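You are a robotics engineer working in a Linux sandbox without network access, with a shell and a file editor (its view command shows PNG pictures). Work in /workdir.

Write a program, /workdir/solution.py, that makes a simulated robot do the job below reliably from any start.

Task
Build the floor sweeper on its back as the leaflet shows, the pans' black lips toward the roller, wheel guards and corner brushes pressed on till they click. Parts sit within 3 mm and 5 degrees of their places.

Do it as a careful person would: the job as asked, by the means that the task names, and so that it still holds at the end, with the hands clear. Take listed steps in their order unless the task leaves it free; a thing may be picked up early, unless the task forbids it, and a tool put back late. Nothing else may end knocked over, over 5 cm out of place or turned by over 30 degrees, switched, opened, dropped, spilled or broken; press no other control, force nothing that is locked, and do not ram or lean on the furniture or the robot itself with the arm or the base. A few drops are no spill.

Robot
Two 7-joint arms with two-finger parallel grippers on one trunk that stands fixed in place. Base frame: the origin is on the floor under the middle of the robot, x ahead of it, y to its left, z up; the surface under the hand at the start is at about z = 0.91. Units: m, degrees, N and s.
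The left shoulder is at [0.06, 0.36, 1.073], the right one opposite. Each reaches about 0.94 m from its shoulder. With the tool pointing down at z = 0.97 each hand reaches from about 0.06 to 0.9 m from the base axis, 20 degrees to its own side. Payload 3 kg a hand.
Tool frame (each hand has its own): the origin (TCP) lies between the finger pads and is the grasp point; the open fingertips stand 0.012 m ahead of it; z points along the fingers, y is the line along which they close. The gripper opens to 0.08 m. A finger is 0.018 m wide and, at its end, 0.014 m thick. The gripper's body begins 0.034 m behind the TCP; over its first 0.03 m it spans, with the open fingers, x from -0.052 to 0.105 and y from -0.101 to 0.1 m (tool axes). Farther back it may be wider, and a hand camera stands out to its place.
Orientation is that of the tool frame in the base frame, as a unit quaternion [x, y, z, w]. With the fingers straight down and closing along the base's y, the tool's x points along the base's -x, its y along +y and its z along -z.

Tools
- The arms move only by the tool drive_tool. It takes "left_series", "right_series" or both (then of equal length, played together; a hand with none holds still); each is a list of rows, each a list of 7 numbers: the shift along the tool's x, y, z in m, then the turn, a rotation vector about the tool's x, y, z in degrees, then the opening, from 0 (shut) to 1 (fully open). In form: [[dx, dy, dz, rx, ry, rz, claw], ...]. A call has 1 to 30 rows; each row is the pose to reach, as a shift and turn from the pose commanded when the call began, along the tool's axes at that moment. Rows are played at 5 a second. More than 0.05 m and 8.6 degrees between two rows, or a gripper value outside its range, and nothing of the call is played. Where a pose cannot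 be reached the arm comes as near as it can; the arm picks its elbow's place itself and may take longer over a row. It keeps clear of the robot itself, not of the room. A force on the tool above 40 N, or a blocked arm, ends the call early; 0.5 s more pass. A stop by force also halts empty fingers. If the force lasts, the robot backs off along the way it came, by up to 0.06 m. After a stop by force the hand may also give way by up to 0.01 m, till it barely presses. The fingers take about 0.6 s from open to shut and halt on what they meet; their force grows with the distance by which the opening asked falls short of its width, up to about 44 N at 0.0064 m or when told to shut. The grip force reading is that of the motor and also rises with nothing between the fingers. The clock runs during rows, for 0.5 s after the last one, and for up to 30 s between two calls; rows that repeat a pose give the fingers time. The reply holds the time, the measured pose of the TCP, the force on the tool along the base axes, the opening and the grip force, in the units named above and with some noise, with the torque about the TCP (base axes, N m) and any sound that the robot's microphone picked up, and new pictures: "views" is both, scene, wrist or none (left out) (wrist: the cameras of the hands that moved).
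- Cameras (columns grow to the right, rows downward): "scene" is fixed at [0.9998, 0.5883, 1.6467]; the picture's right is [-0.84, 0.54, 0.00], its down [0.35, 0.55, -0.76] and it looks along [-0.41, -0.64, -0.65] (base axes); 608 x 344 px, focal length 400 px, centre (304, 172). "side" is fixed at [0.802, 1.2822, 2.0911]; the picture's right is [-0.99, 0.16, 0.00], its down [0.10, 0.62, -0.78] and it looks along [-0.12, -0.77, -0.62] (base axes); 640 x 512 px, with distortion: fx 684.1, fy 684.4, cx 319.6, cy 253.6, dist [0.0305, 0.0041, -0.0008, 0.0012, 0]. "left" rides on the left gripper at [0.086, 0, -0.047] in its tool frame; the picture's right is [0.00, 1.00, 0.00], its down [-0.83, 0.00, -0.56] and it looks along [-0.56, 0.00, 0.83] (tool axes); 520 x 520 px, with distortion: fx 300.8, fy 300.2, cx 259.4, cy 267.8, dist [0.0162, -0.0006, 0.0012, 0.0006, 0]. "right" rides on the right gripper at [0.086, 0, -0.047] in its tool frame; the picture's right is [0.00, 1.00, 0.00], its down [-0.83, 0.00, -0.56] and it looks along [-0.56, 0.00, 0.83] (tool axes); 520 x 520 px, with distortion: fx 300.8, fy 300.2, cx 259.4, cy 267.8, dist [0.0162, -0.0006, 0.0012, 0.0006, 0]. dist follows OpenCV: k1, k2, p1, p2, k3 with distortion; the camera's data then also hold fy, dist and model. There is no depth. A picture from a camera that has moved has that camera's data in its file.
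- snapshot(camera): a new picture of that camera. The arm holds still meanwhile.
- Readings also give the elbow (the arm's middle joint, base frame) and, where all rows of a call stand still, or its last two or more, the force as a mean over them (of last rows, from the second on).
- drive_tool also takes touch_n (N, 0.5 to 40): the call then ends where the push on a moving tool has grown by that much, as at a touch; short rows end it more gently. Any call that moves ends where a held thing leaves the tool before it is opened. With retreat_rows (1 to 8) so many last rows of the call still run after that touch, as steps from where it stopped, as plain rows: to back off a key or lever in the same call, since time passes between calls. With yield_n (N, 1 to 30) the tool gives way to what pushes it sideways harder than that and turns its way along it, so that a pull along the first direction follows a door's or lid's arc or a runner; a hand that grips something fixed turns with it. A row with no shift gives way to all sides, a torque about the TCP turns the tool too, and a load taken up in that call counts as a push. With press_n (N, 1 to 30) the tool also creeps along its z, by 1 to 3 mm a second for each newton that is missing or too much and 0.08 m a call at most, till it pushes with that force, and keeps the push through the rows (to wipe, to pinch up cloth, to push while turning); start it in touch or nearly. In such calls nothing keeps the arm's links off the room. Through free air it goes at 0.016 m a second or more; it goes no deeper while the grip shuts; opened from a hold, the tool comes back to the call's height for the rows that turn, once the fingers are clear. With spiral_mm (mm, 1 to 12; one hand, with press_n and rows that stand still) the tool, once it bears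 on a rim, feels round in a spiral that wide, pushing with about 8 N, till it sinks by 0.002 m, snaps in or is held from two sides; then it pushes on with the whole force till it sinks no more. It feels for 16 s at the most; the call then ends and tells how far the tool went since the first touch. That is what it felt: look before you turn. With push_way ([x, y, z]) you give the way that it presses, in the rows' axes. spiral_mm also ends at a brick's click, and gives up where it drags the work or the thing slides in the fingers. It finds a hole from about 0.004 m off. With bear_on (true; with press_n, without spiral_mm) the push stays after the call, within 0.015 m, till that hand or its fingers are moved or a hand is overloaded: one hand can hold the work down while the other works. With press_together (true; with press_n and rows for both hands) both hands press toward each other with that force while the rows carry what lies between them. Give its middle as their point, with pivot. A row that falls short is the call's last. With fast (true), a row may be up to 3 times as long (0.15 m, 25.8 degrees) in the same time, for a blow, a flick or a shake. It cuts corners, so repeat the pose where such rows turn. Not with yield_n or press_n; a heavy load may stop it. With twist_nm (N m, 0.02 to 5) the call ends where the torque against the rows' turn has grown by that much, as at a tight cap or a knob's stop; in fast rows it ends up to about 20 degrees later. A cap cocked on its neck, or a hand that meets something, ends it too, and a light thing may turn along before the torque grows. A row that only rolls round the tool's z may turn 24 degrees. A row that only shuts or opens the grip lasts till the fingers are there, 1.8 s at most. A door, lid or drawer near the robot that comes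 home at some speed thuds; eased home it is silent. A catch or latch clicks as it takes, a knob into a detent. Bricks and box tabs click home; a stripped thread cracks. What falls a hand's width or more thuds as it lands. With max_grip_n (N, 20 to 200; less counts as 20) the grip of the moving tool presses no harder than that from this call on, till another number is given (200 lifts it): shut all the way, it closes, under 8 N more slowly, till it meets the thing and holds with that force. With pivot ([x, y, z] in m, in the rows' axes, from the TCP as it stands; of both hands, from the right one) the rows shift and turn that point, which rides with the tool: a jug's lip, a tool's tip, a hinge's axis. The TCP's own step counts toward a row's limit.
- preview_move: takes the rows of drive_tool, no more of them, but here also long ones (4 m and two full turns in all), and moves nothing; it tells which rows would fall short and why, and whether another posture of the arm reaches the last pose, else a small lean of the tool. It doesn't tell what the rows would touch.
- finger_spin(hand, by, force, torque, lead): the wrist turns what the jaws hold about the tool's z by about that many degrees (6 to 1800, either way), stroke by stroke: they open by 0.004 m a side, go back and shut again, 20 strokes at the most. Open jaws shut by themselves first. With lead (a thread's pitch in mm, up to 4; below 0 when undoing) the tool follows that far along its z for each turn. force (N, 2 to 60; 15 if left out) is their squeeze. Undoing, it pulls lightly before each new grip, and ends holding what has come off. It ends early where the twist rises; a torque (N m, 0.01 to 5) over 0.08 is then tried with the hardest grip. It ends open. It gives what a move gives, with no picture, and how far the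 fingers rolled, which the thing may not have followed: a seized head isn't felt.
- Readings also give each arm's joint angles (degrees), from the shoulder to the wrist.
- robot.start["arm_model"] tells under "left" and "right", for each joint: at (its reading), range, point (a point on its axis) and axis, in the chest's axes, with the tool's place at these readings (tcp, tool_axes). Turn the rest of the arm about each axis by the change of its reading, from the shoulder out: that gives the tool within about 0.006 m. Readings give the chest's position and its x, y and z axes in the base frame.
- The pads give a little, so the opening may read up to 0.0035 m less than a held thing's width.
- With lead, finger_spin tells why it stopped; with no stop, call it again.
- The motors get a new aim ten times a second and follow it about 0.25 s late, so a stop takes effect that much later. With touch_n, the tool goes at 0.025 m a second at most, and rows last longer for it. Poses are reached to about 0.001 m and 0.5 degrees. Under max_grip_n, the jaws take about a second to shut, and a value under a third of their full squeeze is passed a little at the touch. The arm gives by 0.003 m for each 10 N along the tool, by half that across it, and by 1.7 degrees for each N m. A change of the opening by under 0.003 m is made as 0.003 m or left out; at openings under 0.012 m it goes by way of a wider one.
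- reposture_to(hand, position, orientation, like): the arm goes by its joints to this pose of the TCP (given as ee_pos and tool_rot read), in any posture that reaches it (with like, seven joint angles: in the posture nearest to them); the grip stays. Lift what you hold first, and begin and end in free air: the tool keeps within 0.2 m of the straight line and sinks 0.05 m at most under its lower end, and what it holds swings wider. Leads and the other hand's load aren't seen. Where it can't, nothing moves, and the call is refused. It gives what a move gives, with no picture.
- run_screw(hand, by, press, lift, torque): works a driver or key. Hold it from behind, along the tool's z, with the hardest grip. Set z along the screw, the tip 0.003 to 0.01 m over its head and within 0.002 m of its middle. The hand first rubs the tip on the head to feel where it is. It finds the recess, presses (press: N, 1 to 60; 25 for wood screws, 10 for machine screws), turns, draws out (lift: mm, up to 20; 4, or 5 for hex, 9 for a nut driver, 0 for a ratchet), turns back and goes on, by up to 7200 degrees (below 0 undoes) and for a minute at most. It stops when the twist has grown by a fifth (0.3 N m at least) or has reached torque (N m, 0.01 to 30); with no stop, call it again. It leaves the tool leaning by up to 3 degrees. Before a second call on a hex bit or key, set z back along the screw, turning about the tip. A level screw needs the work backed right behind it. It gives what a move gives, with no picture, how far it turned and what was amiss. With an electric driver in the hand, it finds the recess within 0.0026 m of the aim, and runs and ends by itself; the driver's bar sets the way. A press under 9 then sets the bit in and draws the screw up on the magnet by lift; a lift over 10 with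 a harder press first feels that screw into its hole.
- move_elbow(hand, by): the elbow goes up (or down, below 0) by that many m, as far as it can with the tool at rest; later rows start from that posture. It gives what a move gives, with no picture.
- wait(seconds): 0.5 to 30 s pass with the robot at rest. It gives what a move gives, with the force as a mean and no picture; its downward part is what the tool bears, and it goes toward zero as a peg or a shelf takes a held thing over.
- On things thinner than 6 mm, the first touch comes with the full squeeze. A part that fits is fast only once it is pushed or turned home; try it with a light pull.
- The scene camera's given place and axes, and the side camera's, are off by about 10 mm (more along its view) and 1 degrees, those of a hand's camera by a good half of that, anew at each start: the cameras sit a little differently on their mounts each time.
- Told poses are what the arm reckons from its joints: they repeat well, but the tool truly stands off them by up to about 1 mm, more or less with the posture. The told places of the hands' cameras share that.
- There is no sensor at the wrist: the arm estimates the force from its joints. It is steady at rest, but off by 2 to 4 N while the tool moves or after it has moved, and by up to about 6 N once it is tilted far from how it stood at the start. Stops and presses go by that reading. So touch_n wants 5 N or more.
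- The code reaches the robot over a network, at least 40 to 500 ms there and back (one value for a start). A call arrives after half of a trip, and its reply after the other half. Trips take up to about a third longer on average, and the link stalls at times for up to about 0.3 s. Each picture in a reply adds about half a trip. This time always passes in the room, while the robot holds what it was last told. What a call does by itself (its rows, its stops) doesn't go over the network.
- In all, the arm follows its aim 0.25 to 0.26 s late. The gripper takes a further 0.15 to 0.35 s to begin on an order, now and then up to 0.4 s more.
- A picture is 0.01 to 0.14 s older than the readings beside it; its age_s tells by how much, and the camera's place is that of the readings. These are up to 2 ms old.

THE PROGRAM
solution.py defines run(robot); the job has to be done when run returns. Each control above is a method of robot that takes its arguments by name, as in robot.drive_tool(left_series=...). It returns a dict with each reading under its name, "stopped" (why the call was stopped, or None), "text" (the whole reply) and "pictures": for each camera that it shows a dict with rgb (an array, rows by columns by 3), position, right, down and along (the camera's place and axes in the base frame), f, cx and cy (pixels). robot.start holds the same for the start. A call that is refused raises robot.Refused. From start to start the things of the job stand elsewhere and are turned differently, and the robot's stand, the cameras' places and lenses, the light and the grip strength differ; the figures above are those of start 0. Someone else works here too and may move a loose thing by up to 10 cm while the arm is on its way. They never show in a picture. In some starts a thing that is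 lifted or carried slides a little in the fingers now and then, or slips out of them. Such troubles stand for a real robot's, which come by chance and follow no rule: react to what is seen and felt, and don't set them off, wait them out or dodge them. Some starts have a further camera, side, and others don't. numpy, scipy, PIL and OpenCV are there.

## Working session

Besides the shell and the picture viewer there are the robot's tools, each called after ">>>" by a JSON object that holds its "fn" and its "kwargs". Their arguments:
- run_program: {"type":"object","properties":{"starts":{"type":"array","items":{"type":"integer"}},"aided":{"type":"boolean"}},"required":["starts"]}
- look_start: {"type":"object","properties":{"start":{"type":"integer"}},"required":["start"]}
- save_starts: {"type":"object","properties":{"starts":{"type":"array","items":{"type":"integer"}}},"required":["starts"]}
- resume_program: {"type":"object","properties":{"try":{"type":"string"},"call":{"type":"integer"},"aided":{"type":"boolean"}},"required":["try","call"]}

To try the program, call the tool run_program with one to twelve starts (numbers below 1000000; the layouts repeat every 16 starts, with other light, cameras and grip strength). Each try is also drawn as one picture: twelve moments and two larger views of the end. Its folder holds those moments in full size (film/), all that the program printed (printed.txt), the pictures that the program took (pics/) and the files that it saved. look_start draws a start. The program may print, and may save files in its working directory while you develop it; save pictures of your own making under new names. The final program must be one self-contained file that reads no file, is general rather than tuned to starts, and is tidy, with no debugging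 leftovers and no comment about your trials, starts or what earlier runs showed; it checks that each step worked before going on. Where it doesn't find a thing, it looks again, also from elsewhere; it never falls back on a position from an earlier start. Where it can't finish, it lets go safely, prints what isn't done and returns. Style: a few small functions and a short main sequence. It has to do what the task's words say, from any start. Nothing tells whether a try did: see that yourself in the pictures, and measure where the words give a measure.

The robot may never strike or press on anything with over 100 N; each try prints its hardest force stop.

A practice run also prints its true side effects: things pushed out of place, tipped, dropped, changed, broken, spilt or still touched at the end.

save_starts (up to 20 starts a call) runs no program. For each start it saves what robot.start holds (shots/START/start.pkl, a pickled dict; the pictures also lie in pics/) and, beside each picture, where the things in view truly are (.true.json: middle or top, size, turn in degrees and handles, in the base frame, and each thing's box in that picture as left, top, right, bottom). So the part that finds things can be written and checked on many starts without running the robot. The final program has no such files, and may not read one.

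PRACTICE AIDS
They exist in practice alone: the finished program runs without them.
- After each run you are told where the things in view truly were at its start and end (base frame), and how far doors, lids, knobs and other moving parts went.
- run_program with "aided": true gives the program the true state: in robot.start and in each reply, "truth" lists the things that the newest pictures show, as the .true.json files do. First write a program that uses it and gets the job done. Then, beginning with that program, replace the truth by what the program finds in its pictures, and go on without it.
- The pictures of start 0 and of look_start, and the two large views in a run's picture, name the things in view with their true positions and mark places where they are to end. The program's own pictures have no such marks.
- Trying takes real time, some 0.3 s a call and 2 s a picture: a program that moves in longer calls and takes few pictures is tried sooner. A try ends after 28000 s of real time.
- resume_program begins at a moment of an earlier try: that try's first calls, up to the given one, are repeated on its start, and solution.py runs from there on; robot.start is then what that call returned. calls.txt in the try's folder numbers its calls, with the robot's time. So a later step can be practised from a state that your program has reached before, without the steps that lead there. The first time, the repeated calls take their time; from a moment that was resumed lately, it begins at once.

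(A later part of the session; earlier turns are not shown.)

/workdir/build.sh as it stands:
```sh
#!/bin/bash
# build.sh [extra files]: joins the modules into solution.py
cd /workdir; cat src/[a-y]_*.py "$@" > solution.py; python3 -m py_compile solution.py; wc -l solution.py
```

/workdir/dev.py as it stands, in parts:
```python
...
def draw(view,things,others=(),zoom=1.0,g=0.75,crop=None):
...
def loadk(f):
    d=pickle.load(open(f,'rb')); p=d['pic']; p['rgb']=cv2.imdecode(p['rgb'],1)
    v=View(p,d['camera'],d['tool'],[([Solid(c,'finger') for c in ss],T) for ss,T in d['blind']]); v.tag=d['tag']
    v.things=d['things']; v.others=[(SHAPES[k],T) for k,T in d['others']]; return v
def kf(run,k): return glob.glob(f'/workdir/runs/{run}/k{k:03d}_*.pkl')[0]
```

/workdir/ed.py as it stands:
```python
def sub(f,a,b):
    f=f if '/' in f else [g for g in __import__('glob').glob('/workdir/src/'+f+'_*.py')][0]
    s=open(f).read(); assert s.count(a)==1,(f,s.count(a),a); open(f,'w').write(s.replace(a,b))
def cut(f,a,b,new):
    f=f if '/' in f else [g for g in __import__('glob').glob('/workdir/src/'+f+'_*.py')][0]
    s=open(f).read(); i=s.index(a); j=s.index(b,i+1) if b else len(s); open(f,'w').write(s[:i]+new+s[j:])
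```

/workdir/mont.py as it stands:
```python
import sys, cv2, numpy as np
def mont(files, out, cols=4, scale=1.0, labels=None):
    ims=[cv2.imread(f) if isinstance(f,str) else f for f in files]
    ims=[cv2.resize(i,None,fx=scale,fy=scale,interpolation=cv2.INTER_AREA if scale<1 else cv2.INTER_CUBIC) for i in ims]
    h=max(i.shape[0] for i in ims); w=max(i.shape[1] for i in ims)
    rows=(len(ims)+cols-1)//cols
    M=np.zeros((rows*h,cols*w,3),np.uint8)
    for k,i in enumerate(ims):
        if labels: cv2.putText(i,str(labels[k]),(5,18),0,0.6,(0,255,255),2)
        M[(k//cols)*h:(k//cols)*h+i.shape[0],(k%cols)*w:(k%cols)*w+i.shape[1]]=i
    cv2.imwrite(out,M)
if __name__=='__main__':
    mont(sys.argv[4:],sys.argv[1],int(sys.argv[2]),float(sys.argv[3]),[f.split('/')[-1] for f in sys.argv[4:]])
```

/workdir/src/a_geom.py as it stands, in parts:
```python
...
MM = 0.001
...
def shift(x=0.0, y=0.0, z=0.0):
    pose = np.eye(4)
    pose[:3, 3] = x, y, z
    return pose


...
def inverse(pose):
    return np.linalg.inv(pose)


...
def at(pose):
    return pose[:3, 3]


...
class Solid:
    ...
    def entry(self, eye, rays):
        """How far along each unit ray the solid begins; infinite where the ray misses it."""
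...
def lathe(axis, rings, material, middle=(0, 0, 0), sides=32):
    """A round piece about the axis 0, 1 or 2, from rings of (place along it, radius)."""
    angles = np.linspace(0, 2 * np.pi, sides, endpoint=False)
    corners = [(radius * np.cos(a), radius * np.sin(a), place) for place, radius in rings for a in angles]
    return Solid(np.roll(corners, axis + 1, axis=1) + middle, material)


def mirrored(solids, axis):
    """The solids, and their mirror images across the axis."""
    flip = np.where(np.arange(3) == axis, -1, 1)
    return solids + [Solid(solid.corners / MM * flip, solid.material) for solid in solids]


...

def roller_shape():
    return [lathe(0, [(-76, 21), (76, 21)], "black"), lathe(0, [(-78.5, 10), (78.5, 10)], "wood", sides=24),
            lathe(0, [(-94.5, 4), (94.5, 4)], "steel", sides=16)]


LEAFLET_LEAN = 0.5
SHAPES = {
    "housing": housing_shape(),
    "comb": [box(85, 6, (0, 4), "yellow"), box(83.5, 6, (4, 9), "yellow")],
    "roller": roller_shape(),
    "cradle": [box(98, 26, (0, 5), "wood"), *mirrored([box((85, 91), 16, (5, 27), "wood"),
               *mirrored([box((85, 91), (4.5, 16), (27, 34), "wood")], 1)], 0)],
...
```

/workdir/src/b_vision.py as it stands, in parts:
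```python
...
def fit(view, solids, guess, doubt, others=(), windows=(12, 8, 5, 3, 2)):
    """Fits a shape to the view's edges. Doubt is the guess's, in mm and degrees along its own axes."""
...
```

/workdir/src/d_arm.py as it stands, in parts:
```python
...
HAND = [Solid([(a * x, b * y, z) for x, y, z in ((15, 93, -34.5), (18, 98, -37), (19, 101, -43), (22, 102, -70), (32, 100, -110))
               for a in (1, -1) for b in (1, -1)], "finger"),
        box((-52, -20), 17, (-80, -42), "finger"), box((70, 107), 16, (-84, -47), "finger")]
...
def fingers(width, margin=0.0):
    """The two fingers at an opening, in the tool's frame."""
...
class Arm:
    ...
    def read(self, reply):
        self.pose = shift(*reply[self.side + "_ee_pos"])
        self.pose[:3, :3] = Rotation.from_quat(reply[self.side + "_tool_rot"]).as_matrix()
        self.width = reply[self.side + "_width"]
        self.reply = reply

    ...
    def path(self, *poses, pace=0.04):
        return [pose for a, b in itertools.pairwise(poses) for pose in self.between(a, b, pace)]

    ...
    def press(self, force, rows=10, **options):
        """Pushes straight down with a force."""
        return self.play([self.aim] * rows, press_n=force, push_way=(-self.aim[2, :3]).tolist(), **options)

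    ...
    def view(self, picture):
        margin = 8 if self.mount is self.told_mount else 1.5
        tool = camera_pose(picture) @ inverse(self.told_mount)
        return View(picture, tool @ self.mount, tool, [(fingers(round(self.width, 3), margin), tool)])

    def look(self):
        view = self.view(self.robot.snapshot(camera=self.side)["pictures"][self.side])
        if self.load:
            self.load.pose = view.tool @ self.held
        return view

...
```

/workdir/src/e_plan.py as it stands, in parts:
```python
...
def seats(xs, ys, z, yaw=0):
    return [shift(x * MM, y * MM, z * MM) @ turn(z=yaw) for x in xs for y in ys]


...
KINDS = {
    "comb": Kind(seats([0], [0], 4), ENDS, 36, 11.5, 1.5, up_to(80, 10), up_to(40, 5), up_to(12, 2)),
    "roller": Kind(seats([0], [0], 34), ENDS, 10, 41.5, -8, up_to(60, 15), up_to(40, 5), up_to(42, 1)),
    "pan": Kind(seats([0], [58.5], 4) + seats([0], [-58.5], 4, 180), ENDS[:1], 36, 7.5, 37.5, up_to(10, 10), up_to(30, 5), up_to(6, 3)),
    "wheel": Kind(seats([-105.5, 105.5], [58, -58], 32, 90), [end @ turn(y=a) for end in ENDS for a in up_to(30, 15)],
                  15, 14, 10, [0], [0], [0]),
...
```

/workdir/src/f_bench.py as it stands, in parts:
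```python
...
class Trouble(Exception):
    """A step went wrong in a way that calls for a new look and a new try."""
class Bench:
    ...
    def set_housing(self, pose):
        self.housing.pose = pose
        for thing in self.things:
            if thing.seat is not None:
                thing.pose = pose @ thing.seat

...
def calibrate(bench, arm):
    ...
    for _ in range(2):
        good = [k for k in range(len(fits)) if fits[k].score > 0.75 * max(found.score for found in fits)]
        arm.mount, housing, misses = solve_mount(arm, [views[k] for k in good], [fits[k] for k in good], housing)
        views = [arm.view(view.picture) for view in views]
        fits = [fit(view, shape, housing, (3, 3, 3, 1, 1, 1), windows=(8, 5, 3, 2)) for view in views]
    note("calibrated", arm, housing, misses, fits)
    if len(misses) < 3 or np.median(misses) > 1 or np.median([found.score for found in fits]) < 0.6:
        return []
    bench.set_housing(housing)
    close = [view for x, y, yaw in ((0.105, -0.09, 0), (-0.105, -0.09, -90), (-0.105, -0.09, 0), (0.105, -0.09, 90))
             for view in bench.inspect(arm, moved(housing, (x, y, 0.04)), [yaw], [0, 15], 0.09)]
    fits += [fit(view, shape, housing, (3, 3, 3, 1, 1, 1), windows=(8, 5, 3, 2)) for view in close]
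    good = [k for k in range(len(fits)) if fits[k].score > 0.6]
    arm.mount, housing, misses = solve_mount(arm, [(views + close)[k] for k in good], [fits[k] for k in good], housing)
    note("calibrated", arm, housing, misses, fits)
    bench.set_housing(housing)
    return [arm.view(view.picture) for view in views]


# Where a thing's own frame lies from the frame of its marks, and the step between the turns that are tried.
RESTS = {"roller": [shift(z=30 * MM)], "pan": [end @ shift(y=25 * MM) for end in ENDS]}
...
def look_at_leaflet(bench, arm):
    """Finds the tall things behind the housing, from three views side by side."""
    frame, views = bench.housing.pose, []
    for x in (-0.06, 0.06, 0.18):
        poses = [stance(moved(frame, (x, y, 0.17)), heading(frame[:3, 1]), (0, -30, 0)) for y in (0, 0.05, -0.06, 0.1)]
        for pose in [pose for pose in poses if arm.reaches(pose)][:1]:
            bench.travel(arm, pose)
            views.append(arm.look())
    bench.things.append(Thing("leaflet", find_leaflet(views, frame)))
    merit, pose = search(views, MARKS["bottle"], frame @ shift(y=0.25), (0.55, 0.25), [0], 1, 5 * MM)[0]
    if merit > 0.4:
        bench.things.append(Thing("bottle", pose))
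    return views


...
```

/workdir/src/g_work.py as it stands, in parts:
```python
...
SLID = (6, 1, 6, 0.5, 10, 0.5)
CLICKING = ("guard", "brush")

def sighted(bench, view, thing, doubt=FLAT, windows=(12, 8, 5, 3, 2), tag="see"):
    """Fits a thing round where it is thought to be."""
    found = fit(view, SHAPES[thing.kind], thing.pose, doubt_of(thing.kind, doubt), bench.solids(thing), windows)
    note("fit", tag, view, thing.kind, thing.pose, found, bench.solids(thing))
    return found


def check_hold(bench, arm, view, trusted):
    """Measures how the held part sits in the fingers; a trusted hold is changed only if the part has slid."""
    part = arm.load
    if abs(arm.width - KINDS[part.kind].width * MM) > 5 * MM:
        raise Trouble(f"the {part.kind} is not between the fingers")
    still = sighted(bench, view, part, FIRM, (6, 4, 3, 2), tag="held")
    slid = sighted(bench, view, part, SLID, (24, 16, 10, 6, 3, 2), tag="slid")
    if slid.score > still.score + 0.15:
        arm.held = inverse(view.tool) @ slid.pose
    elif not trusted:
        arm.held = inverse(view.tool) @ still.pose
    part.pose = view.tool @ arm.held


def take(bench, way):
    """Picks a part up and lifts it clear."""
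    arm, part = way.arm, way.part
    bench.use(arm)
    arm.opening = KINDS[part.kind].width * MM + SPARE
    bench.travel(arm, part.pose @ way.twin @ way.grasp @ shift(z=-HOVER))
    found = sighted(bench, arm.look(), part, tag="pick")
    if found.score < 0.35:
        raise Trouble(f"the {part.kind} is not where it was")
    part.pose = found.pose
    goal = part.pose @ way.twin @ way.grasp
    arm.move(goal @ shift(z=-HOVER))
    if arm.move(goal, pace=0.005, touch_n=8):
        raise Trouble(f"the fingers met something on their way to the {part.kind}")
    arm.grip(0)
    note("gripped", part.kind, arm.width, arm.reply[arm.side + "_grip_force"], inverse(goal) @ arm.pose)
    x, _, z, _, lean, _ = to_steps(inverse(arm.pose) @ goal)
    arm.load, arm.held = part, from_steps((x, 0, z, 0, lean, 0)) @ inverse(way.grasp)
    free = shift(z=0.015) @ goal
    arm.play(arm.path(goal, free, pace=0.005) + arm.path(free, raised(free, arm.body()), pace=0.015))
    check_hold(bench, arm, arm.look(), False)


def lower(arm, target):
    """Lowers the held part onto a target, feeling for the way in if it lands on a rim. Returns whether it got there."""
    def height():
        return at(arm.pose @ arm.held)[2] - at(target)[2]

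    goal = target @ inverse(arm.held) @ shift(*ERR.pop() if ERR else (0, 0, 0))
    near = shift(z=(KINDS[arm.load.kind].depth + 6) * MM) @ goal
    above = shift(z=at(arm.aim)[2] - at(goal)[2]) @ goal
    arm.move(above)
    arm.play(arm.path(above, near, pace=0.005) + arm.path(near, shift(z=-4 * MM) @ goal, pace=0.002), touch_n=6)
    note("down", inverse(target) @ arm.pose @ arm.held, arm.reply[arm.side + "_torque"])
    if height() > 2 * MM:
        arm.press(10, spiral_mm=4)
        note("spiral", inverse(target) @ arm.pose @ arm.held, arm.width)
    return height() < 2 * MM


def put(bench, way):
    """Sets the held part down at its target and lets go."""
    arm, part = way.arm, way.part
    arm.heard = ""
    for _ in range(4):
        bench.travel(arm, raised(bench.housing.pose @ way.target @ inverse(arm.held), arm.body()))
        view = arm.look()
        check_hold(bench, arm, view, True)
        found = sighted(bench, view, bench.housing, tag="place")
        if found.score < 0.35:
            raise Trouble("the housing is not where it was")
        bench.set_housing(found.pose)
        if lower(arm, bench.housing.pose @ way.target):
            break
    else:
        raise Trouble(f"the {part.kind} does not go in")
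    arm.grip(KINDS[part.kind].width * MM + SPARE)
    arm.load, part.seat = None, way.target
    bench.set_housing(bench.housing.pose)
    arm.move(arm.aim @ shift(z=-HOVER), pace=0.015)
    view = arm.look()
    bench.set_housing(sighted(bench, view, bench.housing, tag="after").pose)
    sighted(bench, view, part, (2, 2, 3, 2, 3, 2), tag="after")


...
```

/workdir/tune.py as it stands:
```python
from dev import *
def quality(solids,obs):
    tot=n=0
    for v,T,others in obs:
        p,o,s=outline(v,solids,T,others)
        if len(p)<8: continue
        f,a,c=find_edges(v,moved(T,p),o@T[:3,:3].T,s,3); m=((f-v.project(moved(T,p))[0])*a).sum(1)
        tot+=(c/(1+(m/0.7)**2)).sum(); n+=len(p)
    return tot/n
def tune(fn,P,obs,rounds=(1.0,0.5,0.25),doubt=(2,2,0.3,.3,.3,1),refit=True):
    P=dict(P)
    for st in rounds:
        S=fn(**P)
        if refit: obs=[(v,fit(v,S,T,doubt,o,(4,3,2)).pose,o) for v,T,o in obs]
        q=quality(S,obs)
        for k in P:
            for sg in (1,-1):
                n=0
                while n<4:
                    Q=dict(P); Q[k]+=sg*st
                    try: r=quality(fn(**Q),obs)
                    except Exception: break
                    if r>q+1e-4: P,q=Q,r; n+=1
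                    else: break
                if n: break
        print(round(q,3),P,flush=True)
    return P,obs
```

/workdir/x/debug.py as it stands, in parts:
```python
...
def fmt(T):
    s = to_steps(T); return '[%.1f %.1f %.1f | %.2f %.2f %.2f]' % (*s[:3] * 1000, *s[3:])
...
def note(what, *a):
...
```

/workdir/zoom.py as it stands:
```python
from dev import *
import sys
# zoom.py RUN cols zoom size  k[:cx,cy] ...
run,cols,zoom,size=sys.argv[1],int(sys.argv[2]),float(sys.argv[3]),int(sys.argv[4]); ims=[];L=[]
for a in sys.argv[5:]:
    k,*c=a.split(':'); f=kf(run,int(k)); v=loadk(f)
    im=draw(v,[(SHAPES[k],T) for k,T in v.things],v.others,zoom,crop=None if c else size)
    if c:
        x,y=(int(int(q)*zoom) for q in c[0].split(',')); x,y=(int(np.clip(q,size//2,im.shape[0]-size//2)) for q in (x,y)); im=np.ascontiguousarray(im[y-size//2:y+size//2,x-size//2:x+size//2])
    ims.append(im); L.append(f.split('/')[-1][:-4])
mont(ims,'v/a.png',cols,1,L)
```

```bash
cd /workdir && python3 zoom.py 013_start4 3 2.5 520 23:260,130 25:260,130 29:260,130 31:260,100 32:260,100 38:260,100
```

```text
(no output)
```

View /workdir/v/a.png

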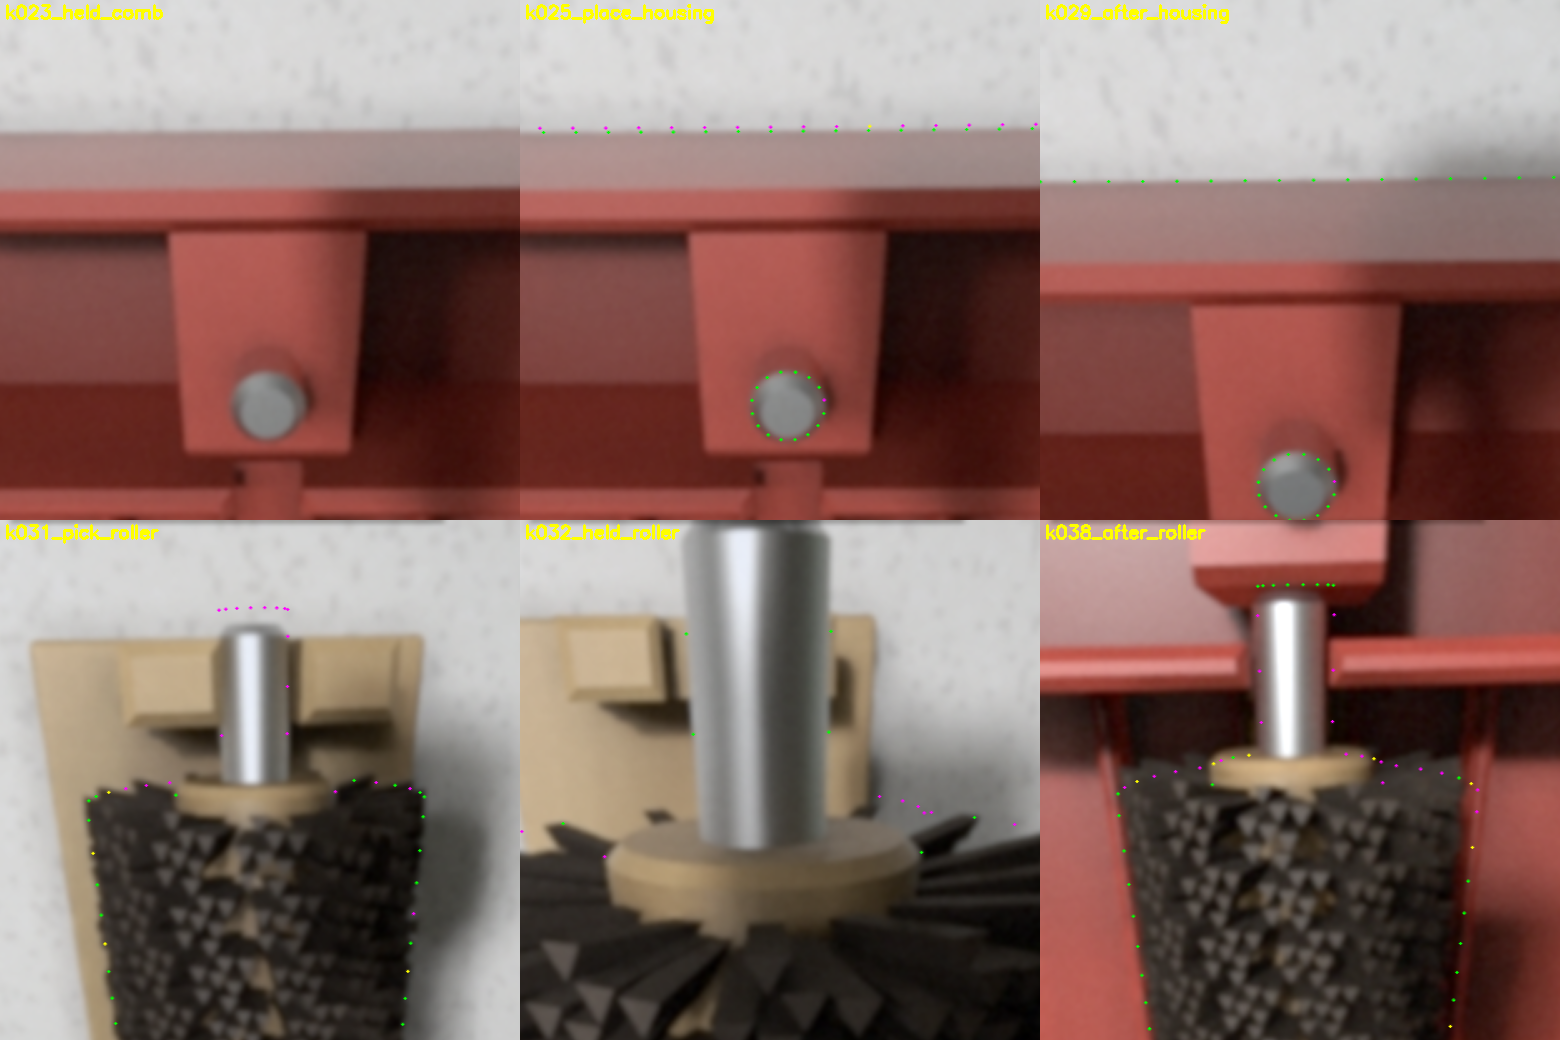

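```bash
cd /workdir && cat > /tmp/t.py <<'EOF'
import sys; sys.path.insert(0,'/workdir')
from tu2 import *
def roller(L=74,L2=75,R=21,r2=15,cl=76,cr=10.5,al=94.5,ar=4):
    return [lathe(0, [(-L2,r2),(-L, R), (L, R),(L2,r2)], "black"), lathe(0, [(-cl, cr), (cl, cr)], "wood", sides=24), lathe(0, [(-al, ar), (al, ar)], "steel", sides=24)]
obs=[]
for run,ks in (('010_start4',(26,27,28,31)),('013_start4',(31,32,34,38))):
    for k in ks:
        v=loadk(kf(run,k)); T=v.things[0][1]
        if 'after' in v.tag: T=[o[1] for o in v.others if o[0] is SHAPES['housing']][0]@shift(z=.035)
        if (run,k) in (('010_start4',27),('010_start4',28)): T=T@shift(z=.0026)
        sg=np.sign((at(T)-at(v.camera))@T[:3,0])
        F=max((fit(v,roller(),T@shift(x=sg*d*MM),(2,2,.2,.01,.05,.5),v.others,(5,3,2)) for d in (0,1,2,3,4)),key=lambda f:f.support[0]); obs.append((v,F.pose,v.others))
        print(run,k,round(F.score,2),F.support.round(2),fmt(inverse(T)@F.pose),fmt(inverse(v.tool)@F.pose))
mont([draw(v,[(roller(),T)],o,2)[:390,325:715].copy() for v,T,o in obs],'v/a.png',4,1)
EOF
python3 /tmp/t.py
```

```text
010_start4 26 0.71 [0.11 0.74 0.92 0.84 0.9  0.61] [1.6 0.0 0.1 | -0.00 -0.00 -0.05] [-6.7 2.3 58.2 | 0.15 179.49 10.64]
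010_start4 27 0.27 [0.17 0.24 0.16 0.07 0.1  0.23] [1.0 -0.7 -0.0 | 0.00 -0.00 -0.34] [-2.8 0.1 4.0 | -0.74 179.76 -0.00]
010_start4 28 0.28 [0.18 0.27 0.26 0.11 0.23 0.21] [1.2 -0.7 -0.0 | -0.00 0.00 -0.04] [-2.6 0.1 4.0 | -0.21 179.70 0.00]
010_start4 31 0.34 [0.32 0.29 0.52 0.26 0.62 0.43] [-0.3 -0.3 0.0 | 0.00 -0.00 -0.08] [-1.5 1.3 65.1 | 0.05 179.82 0.46]
013_start4 31 0.77 [0.18 0.82 0.92 0.94 0.89 0.69] [2.3 -0.0 0.1 | -0.00 -0.00 0.00] [-5.3 1.1 57.9 | 0.17 179.35 14.12]
013_start4 32 0.75 [0.3  0.77 0.8  0.8  0.74 0.76] [0.3 0.0 -0.0 | 0.00 -0.00 0.01] [-0.0 1.0 4.0 | -0.04 -179.74 0.00]
013_start4 34 0.63 [0.26 0.67 0.76 0.75 0.72 0.61] [0.2 -0.1 -0.0 | 0.00 -0.00 -0.00] [0.1 1.0 3.8 | 0.02 -179.76 -0.00]
013_start4 38 0.55 [0.53 0.53 0.5  0.63 0.46 0.43] [-0.5 -1.3 0.0 | -0.00 -0.00 0.08] [-1.0 0.2 59.1 | -0.55 -179.80 -0.44]
```

View /workdir/v/a.png

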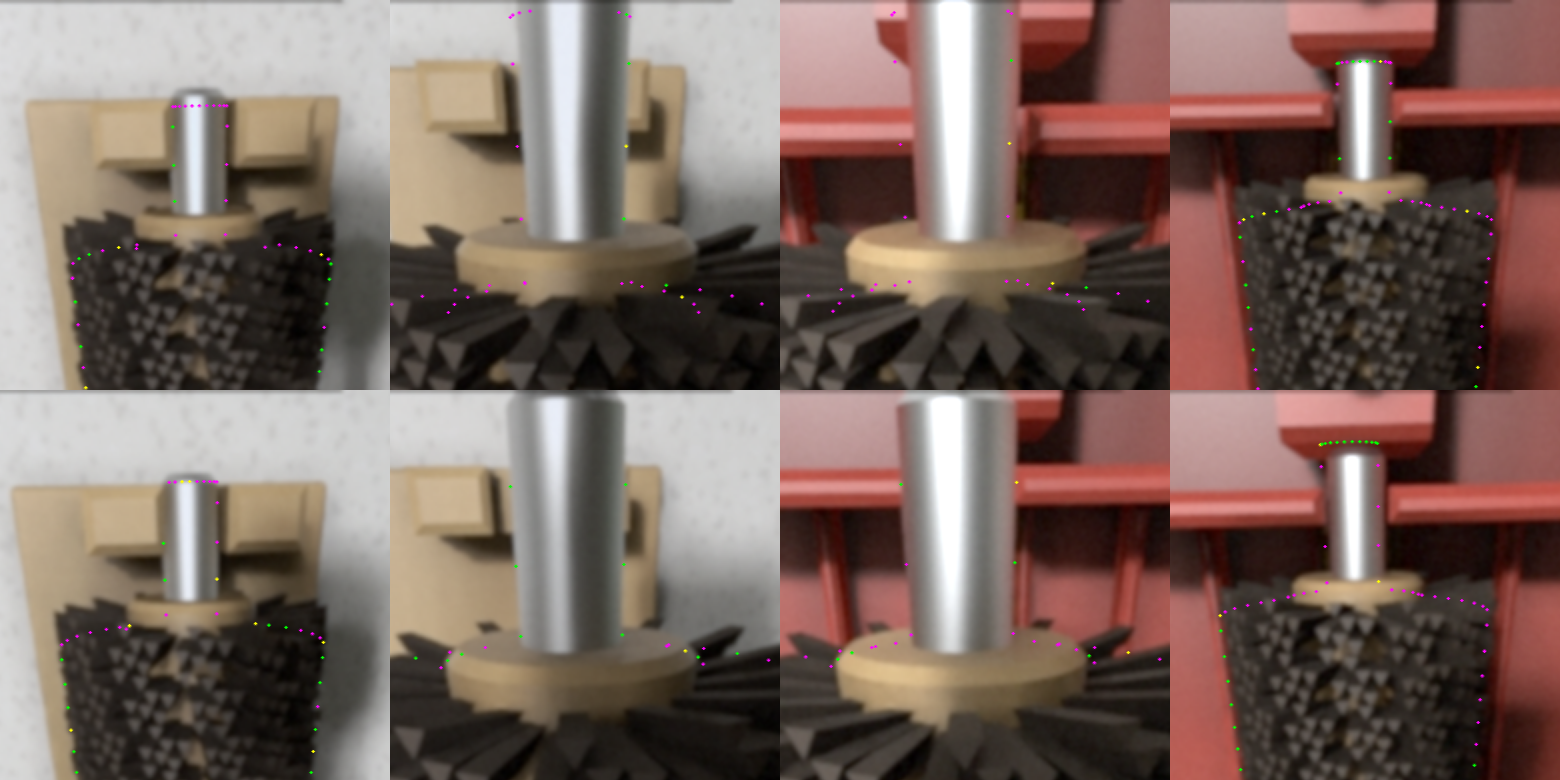

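```bash
cd /workdir && sed -i 's/"finger"/"vague"/g' src/*.py dev.py && sed -i "s/Solid(c,'finger')/Solid(c,'vague')/" dev.py && cat > /tmp/t.py <<'EOF'
import sys; sys.path.insert(0,'/workdir')
from tu2 import *
def roller(cl=79,cr=10.5,al=94.5,ar=4):
    end=[lathe(0,[(70,21.9),(76,21.9)],"vague",sides=16),lathe(0,[(74,cr),(cl-.8,cr),(cl,cr-.8)],"wood"),lathe(0,[(cl,ar),(al-.7,ar),(al,ar-.7)],"steel",sides=48)]
    return [lathe(0, [(-71, 21.2), (71, 21.2)], "black"), *mirrored(end,0)]
obs=[]; S=roller()
for run,ks in (('010_start4',(26,27,28,31)),('013_start4',(31,32,34,38))):
    for k in ks:
        v=loadk(kf(run,k)); T=v.things[0][1]
        if 'after' in v.tag: T=[o[1] for o in v.others if o[0] is SHAPES['housing']][0]@shift(z=.035)
        if (run,k) in (('010_start4',27),('010_start4',28)): T=T@shift(z=.0026)
        sg=np.sign((at(T)-at(v.camera))@T[:3,0])
        Fs=[fit(v,S,T@shift(x=sg*d*MM),(4,2,.3,.01,.1,.5),v.others) for d in (-6,-4,-2,0,2,4,6)]; F=max(Fs,key=lambda f:f.support[0]); obs.append((v,F.pose,v.others))
        print(run,k,round(F.score,2),F.support.round(2),fmt(inverse(T)@F.pose),[(round(float((inverse(T)@f.pose)[0,3]*1000),1),round(float(f.support[0]),1)) for f in Fs])
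mont([draw(v,[(S,T)],o,2)[:390,325:715].copy() for v,T,o in obs],'v/a.png',4,1)
EOF
python3 /tmp/t.py
```

```text
010_start4 26 0.72 [0.14 0.8  0.89 0.97 0.71 0.58] [0.5 -0.0 0.1 | -0.00 0.00 0.00] [(-6.0, 0.0), (-3.3, 0.0), (0.5, 0.1), (0.5, 0.1), (0.5, 0.1), (7.6, 0.1), (7.6, 0.1)]
010_start4 27 0.46 [0.7  0.29 0.28 0.23 0.41 0.34] [-1.7 1.1 -0.0 | -0.00 0.00 0.49] [(-6.0, 0.0), (-4.4, 0.0), (-1.7, 0.7), (-1.0, 0.6), (0.2, 0.0), (3.3, 0.0), (5.4, 0.0)]
010_start4 28 0.62 [0.69 0.51 0.5  0.5  0.5  0.51] [-1.3 1.3 -0.0 | -0.00 0.00 0.12] [(-5.6, 0.0), (-2.5, 0.2), (-1.3, 0.7), (-1.3, 0.7), (1.4, 0.0), (4.2, 0.1), (5.5, 0.0)]
010_start4 31 0.33 [0.33 0.31 0.24 0.28 0.38 0.43] [-1.1 -0.1 0.0 | 0.00 -0.00 -0.10] [(-4.5, 0.1), (-1.1, 0.3), (-1.0, 0.3), (-1.1, 0.3), (-1.1, 0.3), (4.1, 0.0), (7.2, 0.2)]
013_start4 31 0.6 [0.11 0.74 0.73 0.94 0.43 0.51] [8.8 0.0 -0.0 | 0.00 0.00 -0.01] [(-5.9, 0.0), (-0.8, 0.0), (-0.3, 0.0), (2.2, 0.1), (2.2, 0.1), (2.2, 0.1), (8.8, 0.1)]
013_start4 32 0.89 [0.79 0.86 0.94 0.99 0.92 0.8 ] [1.9 -0.0 -0.3 | 0.00 -0.01 0.02] [(-5.8, 0.0), (-3.4, 0.1), (-1.7, 0.1), (0.1, 0.1), (1.9, 0.8), (2.9, 0.4), (6.0, 0.0)]
013_start4 34 0.71 [0.72 0.57 0.76 0.97 0.8  0.5 ] [1.9 0.0 -0.2 | 0.00 0.00 -0.01] [(-6.1, 0.1), (-3.6, 0.2), (-2.2, 0.3), (-0.5, 0.1), (1.9, 0.7), (3.0, 0.4), (6.2, 0.0)]
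013_start4 38 0.64 [0.74 0.55 0.74 0.75 0.77 0.4 ] [-0.5 -1.2 0.0 | -0.00 0.00 -0.04] [(-3.3, 0.1), (-3.3, 0.1), (-0.5, 0.7), (-0.5, 0.7), (-0.5, 0.7), (5.3, 0.0), (8.0, 0.1)]
```

View /workdir/v/a.png

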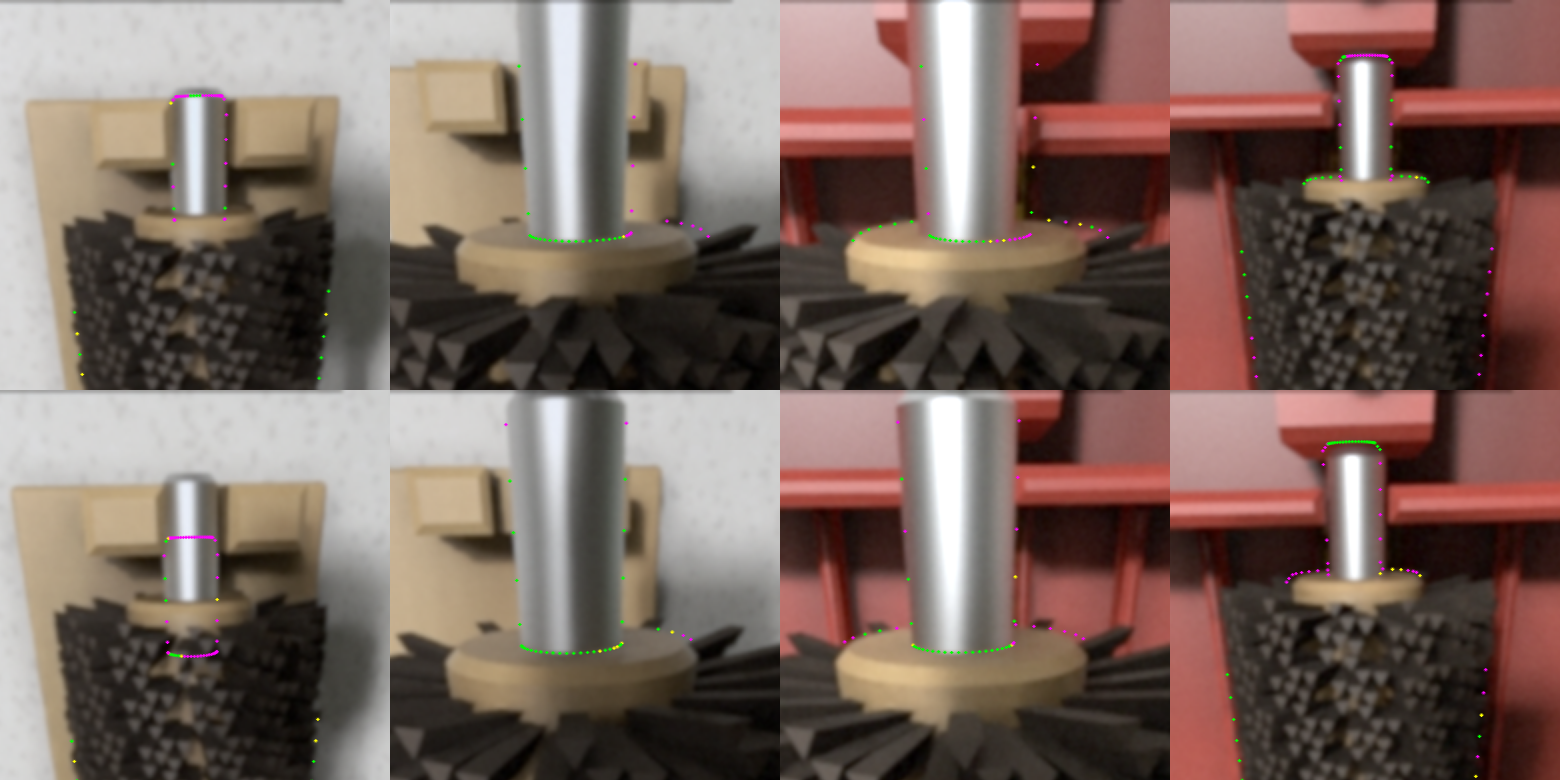

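```bash
cd /workdir && sed -i 's/end=\[lathe(0,\[(70,21.9),(76,21.9)\],"vague",sides=16),/end=[/; s/(-71, 21.2), (71, 21.2)/(-77.5, 21.2), (77.5, 21.2)/; s/(al-.7,ar),(al,ar-.7)\]/(al-.4,ar)]/; s/key=lambda f:f.support\[0\]/key=lambda f:f.score/; s/round(float(f.support\[0\]),1)/round(float(f.score),2)/; s/\[lathe(0,\[(74,cr),(cl-.8,cr),(cl,cr-.8)\],"wood")/[lathe(0,[(74,cr),(cl,cr)],"wood",sides=24)/' /tmp/t.py && time python3 /tmp/t.py
```

```text
010_start4 26 0.71 [0.17 0.79 0.86 0.95 0.81 0.65] [-0.4 -0.1 0.1 | -0.00 0.00 0.04] [(-7.5, 0.6), (-0.4, 0.71), (-0.4, 0.71), (-0.4, 0.71), (-0.3, 0.71), (4.6, 0.49), (7.7, 0.5)]
010_start4 27 0.39 [0.61 0.19 0.21 0.15 0.28 0.2 ] [-1.7 1.1 -0.1 | -0.00 0.00 0.49] [(-5.7, 0.17), (-4.4, 0.21), (-1.7, 0.39), (-1.0, 0.32), (2.3, 0.19), (5.1, 0.18), (5.5, 0.17)]
010_start4 28 0.47 [0.41 0.44 0.47 0.48 0.44 0.44] [-1.3 1.3 -0.0 | 0.00 -0.00 0.09] [(-7.7, 0.44), (-3.6, 0.29), (-1.3, 0.47), (-0.6, 0.39), (2.4, 0.31), (3.3, 0.22), (6.2, 0.28)]
010_start4 31 0.4 [0.49 0.31 0.45 0.15 0.52 0.39] [-0.9 -0.1 -0.0 | 0.00 0.00 -0.09] [(-2.7, 0.38), (-2.5, 0.39), (-0.9, 0.4), (-0.8, 0.39), (-0.8, 0.39), (3.9, 0.26), (6.8, 0.4)]
013_start4 31 0.72 [0.32 0.65 0.67 0.84 0.54 0.38] [-7.1 -0.0 -0.0 | 0.00 0.00 0.05] [(-7.1, 0.72), (-4.6, 0.58), (1.3, 0.71), (1.4, 0.71), (1.4, 0.71), (1.4, 0.71), (6.2, 0.51)]
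013_start4 32 0.65 [0.55 0.61 0.64 0.55 0.6  0.57] [1.9 0.0 -0.2 | 0.00 0.00 0.02] [(-6.8, 0.6), (-3.5, 0.49), (-1.7, 0.49), (0.1, 0.52), (1.9, 0.65), (2.9, 0.6), (5.9, 0.39)]
013_start4 34 0.58 [0.6  0.46 0.64 0.55 0.63 0.36] [1.9 0.0 -0.2 | 0.00 0.00 0.03] [(-5.9, 0.48), (-3.4, 0.43), (-2.2, 0.45), (0.2, 0.44), (1.9, 0.58), (3.0, 0.49), (6.6, 0.31)]
013_start4 38 0.65 [0.92 0.6  0.61 0.74 0.58 0.54] [-8.3 -1.2 -0.0 | 0.00 -0.00 0.03] [(-8.3, 0.65), (-2.4, 0.56), (-0.9, 0.61), (-0.9, 0.62), (0.5, 0.59), (4.4, 0.41), (8.2, 0.44)]
real	0m6.853s
user	0m6.925s
sys	0m0.152s
```

```bash
cd /workdir && cat > /tmp/e5.py <<'EOF'
from ed import *
cut('a','def roller_shape','LEAFLET_LEAN','''def roller_shape():
    end = [lathe(0, [(74, 10.5), (79, 10.5)], "wood", sides=24), lathe(0, [(79, 4), (80, 4)], "steel", sides=48),
           lathe(0, [(80, 4.2), (94.5, 4.2)], "vague", sides=12)]
    return [lathe(0, [(-77.5, 21.2), (77.5, 21.2)], "black"), *mirrored(end, 0)]


''')
cut('f','    bench.set_housing(housing)\n    close =','# Where a thing','''    bench.set_housing(housing)
    return views


''')
cut('g','FIRM =','CLICKING','''# Guesses of how a part sits in the fingers: how much better each must fit, its doubt, and where edges are sought.
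HOLDS = [(0.0, (1, 1, 0.2, 0.2, 0.05, 0.4), (6, 4, 3, 2)), (0.06, (4, 1, 0.2, 0.2, 0.05, 0.4), (24, 16, 10, 6, 3, 2)),
         (0.18, (6, 1, 6, 0.3, 10, 0.4), (24, 16, 10, 6, 3, 2))]
''')
cut('g','def check_hold','def take','''def check_hold(bench, arm, view):
    """Measures how the held part sits in the fingers."""
    part = arm.load
    if abs(arm.width - KINDS[part.kind].width * MM) > 5 * MM:
        raise Trouble(f"the {part.kind} is not between the fingers")
    fits = [(sighted(bench, view, part, doubt, windows, tag="held%d" % (100 * margin)), margin) for margin, doubt, windows in HOLDS]
    found = max(fits, key=lambda entry: entry[0].score - entry[1])[0]
    if found.score > 0.35:
        part.pose, arm.held = found.pose, inverse(view.tool) @ found.pose


''')
sub('g','arm.look(), False)','arm.look())')
sub('g','view, True)','view)')
cut('g','    if height() > 2 * MM:','def put(','''    limit, before = (4.3 if arm.load.kind in CLICKING else 3.3) * MM, np.inf
    while limit < height() < before - 2 * MM:
        before = height()
        arm.press(10, spiral_mm=4)
        note("spiral", inverse(target) @ arm.pose @ arm.held, arm.width)
    return height() < limit


''')
sub('e','seats([0], [0], 34)','seats([0], [0], 34.5)')
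EOF
python3 /tmp/e5.py; cat > lg.py <<'EOF'
import sys,glob,re
# lg.py RUNGLOB [from] [to] : compact log
for d in sorted(glob.glob('/workdir/runs/'+sys.argv[1]+'*')):
    print('==',d.split('/')[-1]); L=open(d+'/log.txt').read().split('\n'); out=[]; held=[]
    for l in L:
        m=re.match(r'\s+k(\d+) (held\d+) (\w+) ([\d.]+) n\d+ \[.*?\] (\[.*?\]) ?(T.*)?',l)
        if m:
            held.append(m)
            if len(held)==3:
                b=max(held,key=lambda m:float(m[4])-int(m[2][4:])/100); out.append('   k%s %s %s %s %s'%(b[1],b[2],'/'.join(h[4][1:] for h in held),b[5],b[6] or '')); held=[]
        elif re.match(r'   [a-z]+ |views|      STOP.*it sank|      SPIRAL',l) or not l: continue
        else: out.append(re.sub(r' n\d+ \[.*?\]','',l).replace('-0.0 ','0 ').replace('-0.00','0').replace('0.00','0').replace(' 0.0 ',' 0 '))
    a=int(sys.argv[2]) if len(sys.argv)>2 else 0; b=int(sys.argv[3]) if len(sys.argv)>3 else None
    print('\n'.join(x[:200] for x in out[a:b]))
EOF
./build.sh x/debug.py
```

```text
1158 solution.py
```

>>> {"fn": "run_program", "kwargs": {"starts": [12], "aided": true}}

```text
start 12: the program ran to its end; ended at 525 s after 250 calls; force stops 0; side effects: none; picture: runs/014_start12/film.png
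truly, at the start (base frame, m): red sweeper housing middle [0.462, 0.454, 0.934], turned -91.0 degrees; yellow comb middle [0.508, 0.726, 0.914], turned -87.0 degrees; brush roller middle [0.651, 0.683, 0.94], turned -93.0 degrees; grey dust pan middle [0.343, 0.695, 0.934], turned -84.0 degrees; grey dust pan middle [0.449, 0.705, 0.934], turned 92.0 degrees; sweeper wheel middle [0.379, 0.095, 0.942], turned -87.0 degrees; sweeper wheel middle [0.455, 0.099, 0.942], turned -87.0 degrees; sweeper wheel middle [0.531, 0.103, 0.942], turned -87.0 degrees; sweeper wheel middle [0.606, 0.108, 0.942], turned -87.0 degrees; black wheel guard middle [0.448, 0.283, 0.917], turned -87.0 degrees; black wheel guard middle [0.426, 0.199, 0.917], turned -84.0 degrees; corner brush middle [0.647, 0.357, 0.922], turned 90.0 degrees; corner brush middle [0.642, 0.21, 0.922], turned 132.0 degrees; corner brush middle [0.599, 0.271, 0.922], turned 3.0 degrees; corner brush middle [0.653, 0.469, 0.922], turned 113.0 degrees; wheel rack middle [0.493, 0.101, 0.928], turned -87.0 degrees
truly, at the end (base frame, m): red sweeper housing middle [0.46, 0.459, 0.934], turned -93.0 degrees; yellow comb middle [0.46, 0.46, 0.918], turned -93.0 degrees; brush roller middle [0.461, 0.46, 0.945], turned -93.0 degrees; grey dust pan middle [0.518, 0.455, 0.938], turned -93.0 degrees; grey dust pan middle [0.403, 0.462, 0.938], turned 87.0 degrees; sweeper wheel middle [0.396, 0.357, 0.942], turned -93.0 degrees; sweeper wheel middle [0.512, 0.35, 0.942], turned -93.0 degrees; sweeper wheel middle [0.524, 0.561, 0.942], turned -93.0 degrees; sweeper wheel middle [0.408, 0.567, 0.942], turned -93.0 degrees; black wheel guard middle [0.466, 0.564, 0.957], turned -93.0 degrees; black wheel guard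 middle [0.454, 0.354, 0.957], turned -93.0 degrees; corner brush middle [0.647, 0.357, 0.922], turned 90.0 degrees; corner brush middle [0.58, 0.252, 0.922], turned 132.0 degrees; corner brush middle [0.581, 0.557, 0.954], turned 89.0 degrees; corner brush middle [0.569, 0.348, 0.954], turned 128.0 degrees; wheel rack middle [0.491, 0.099, 0.928], turned -87.0 degrees
truly, parts that move: top sink unit drawer slides from 0 (shut) to 475 (open) mm: 0 at the start, 0 to 0 on the way, 0 at the end; soap dispenser pump slides from 0 (shut) to 13 (open) mm: -0 at the start, -0 to -0 on the way, -0 at the end
the brush is not where it was
```

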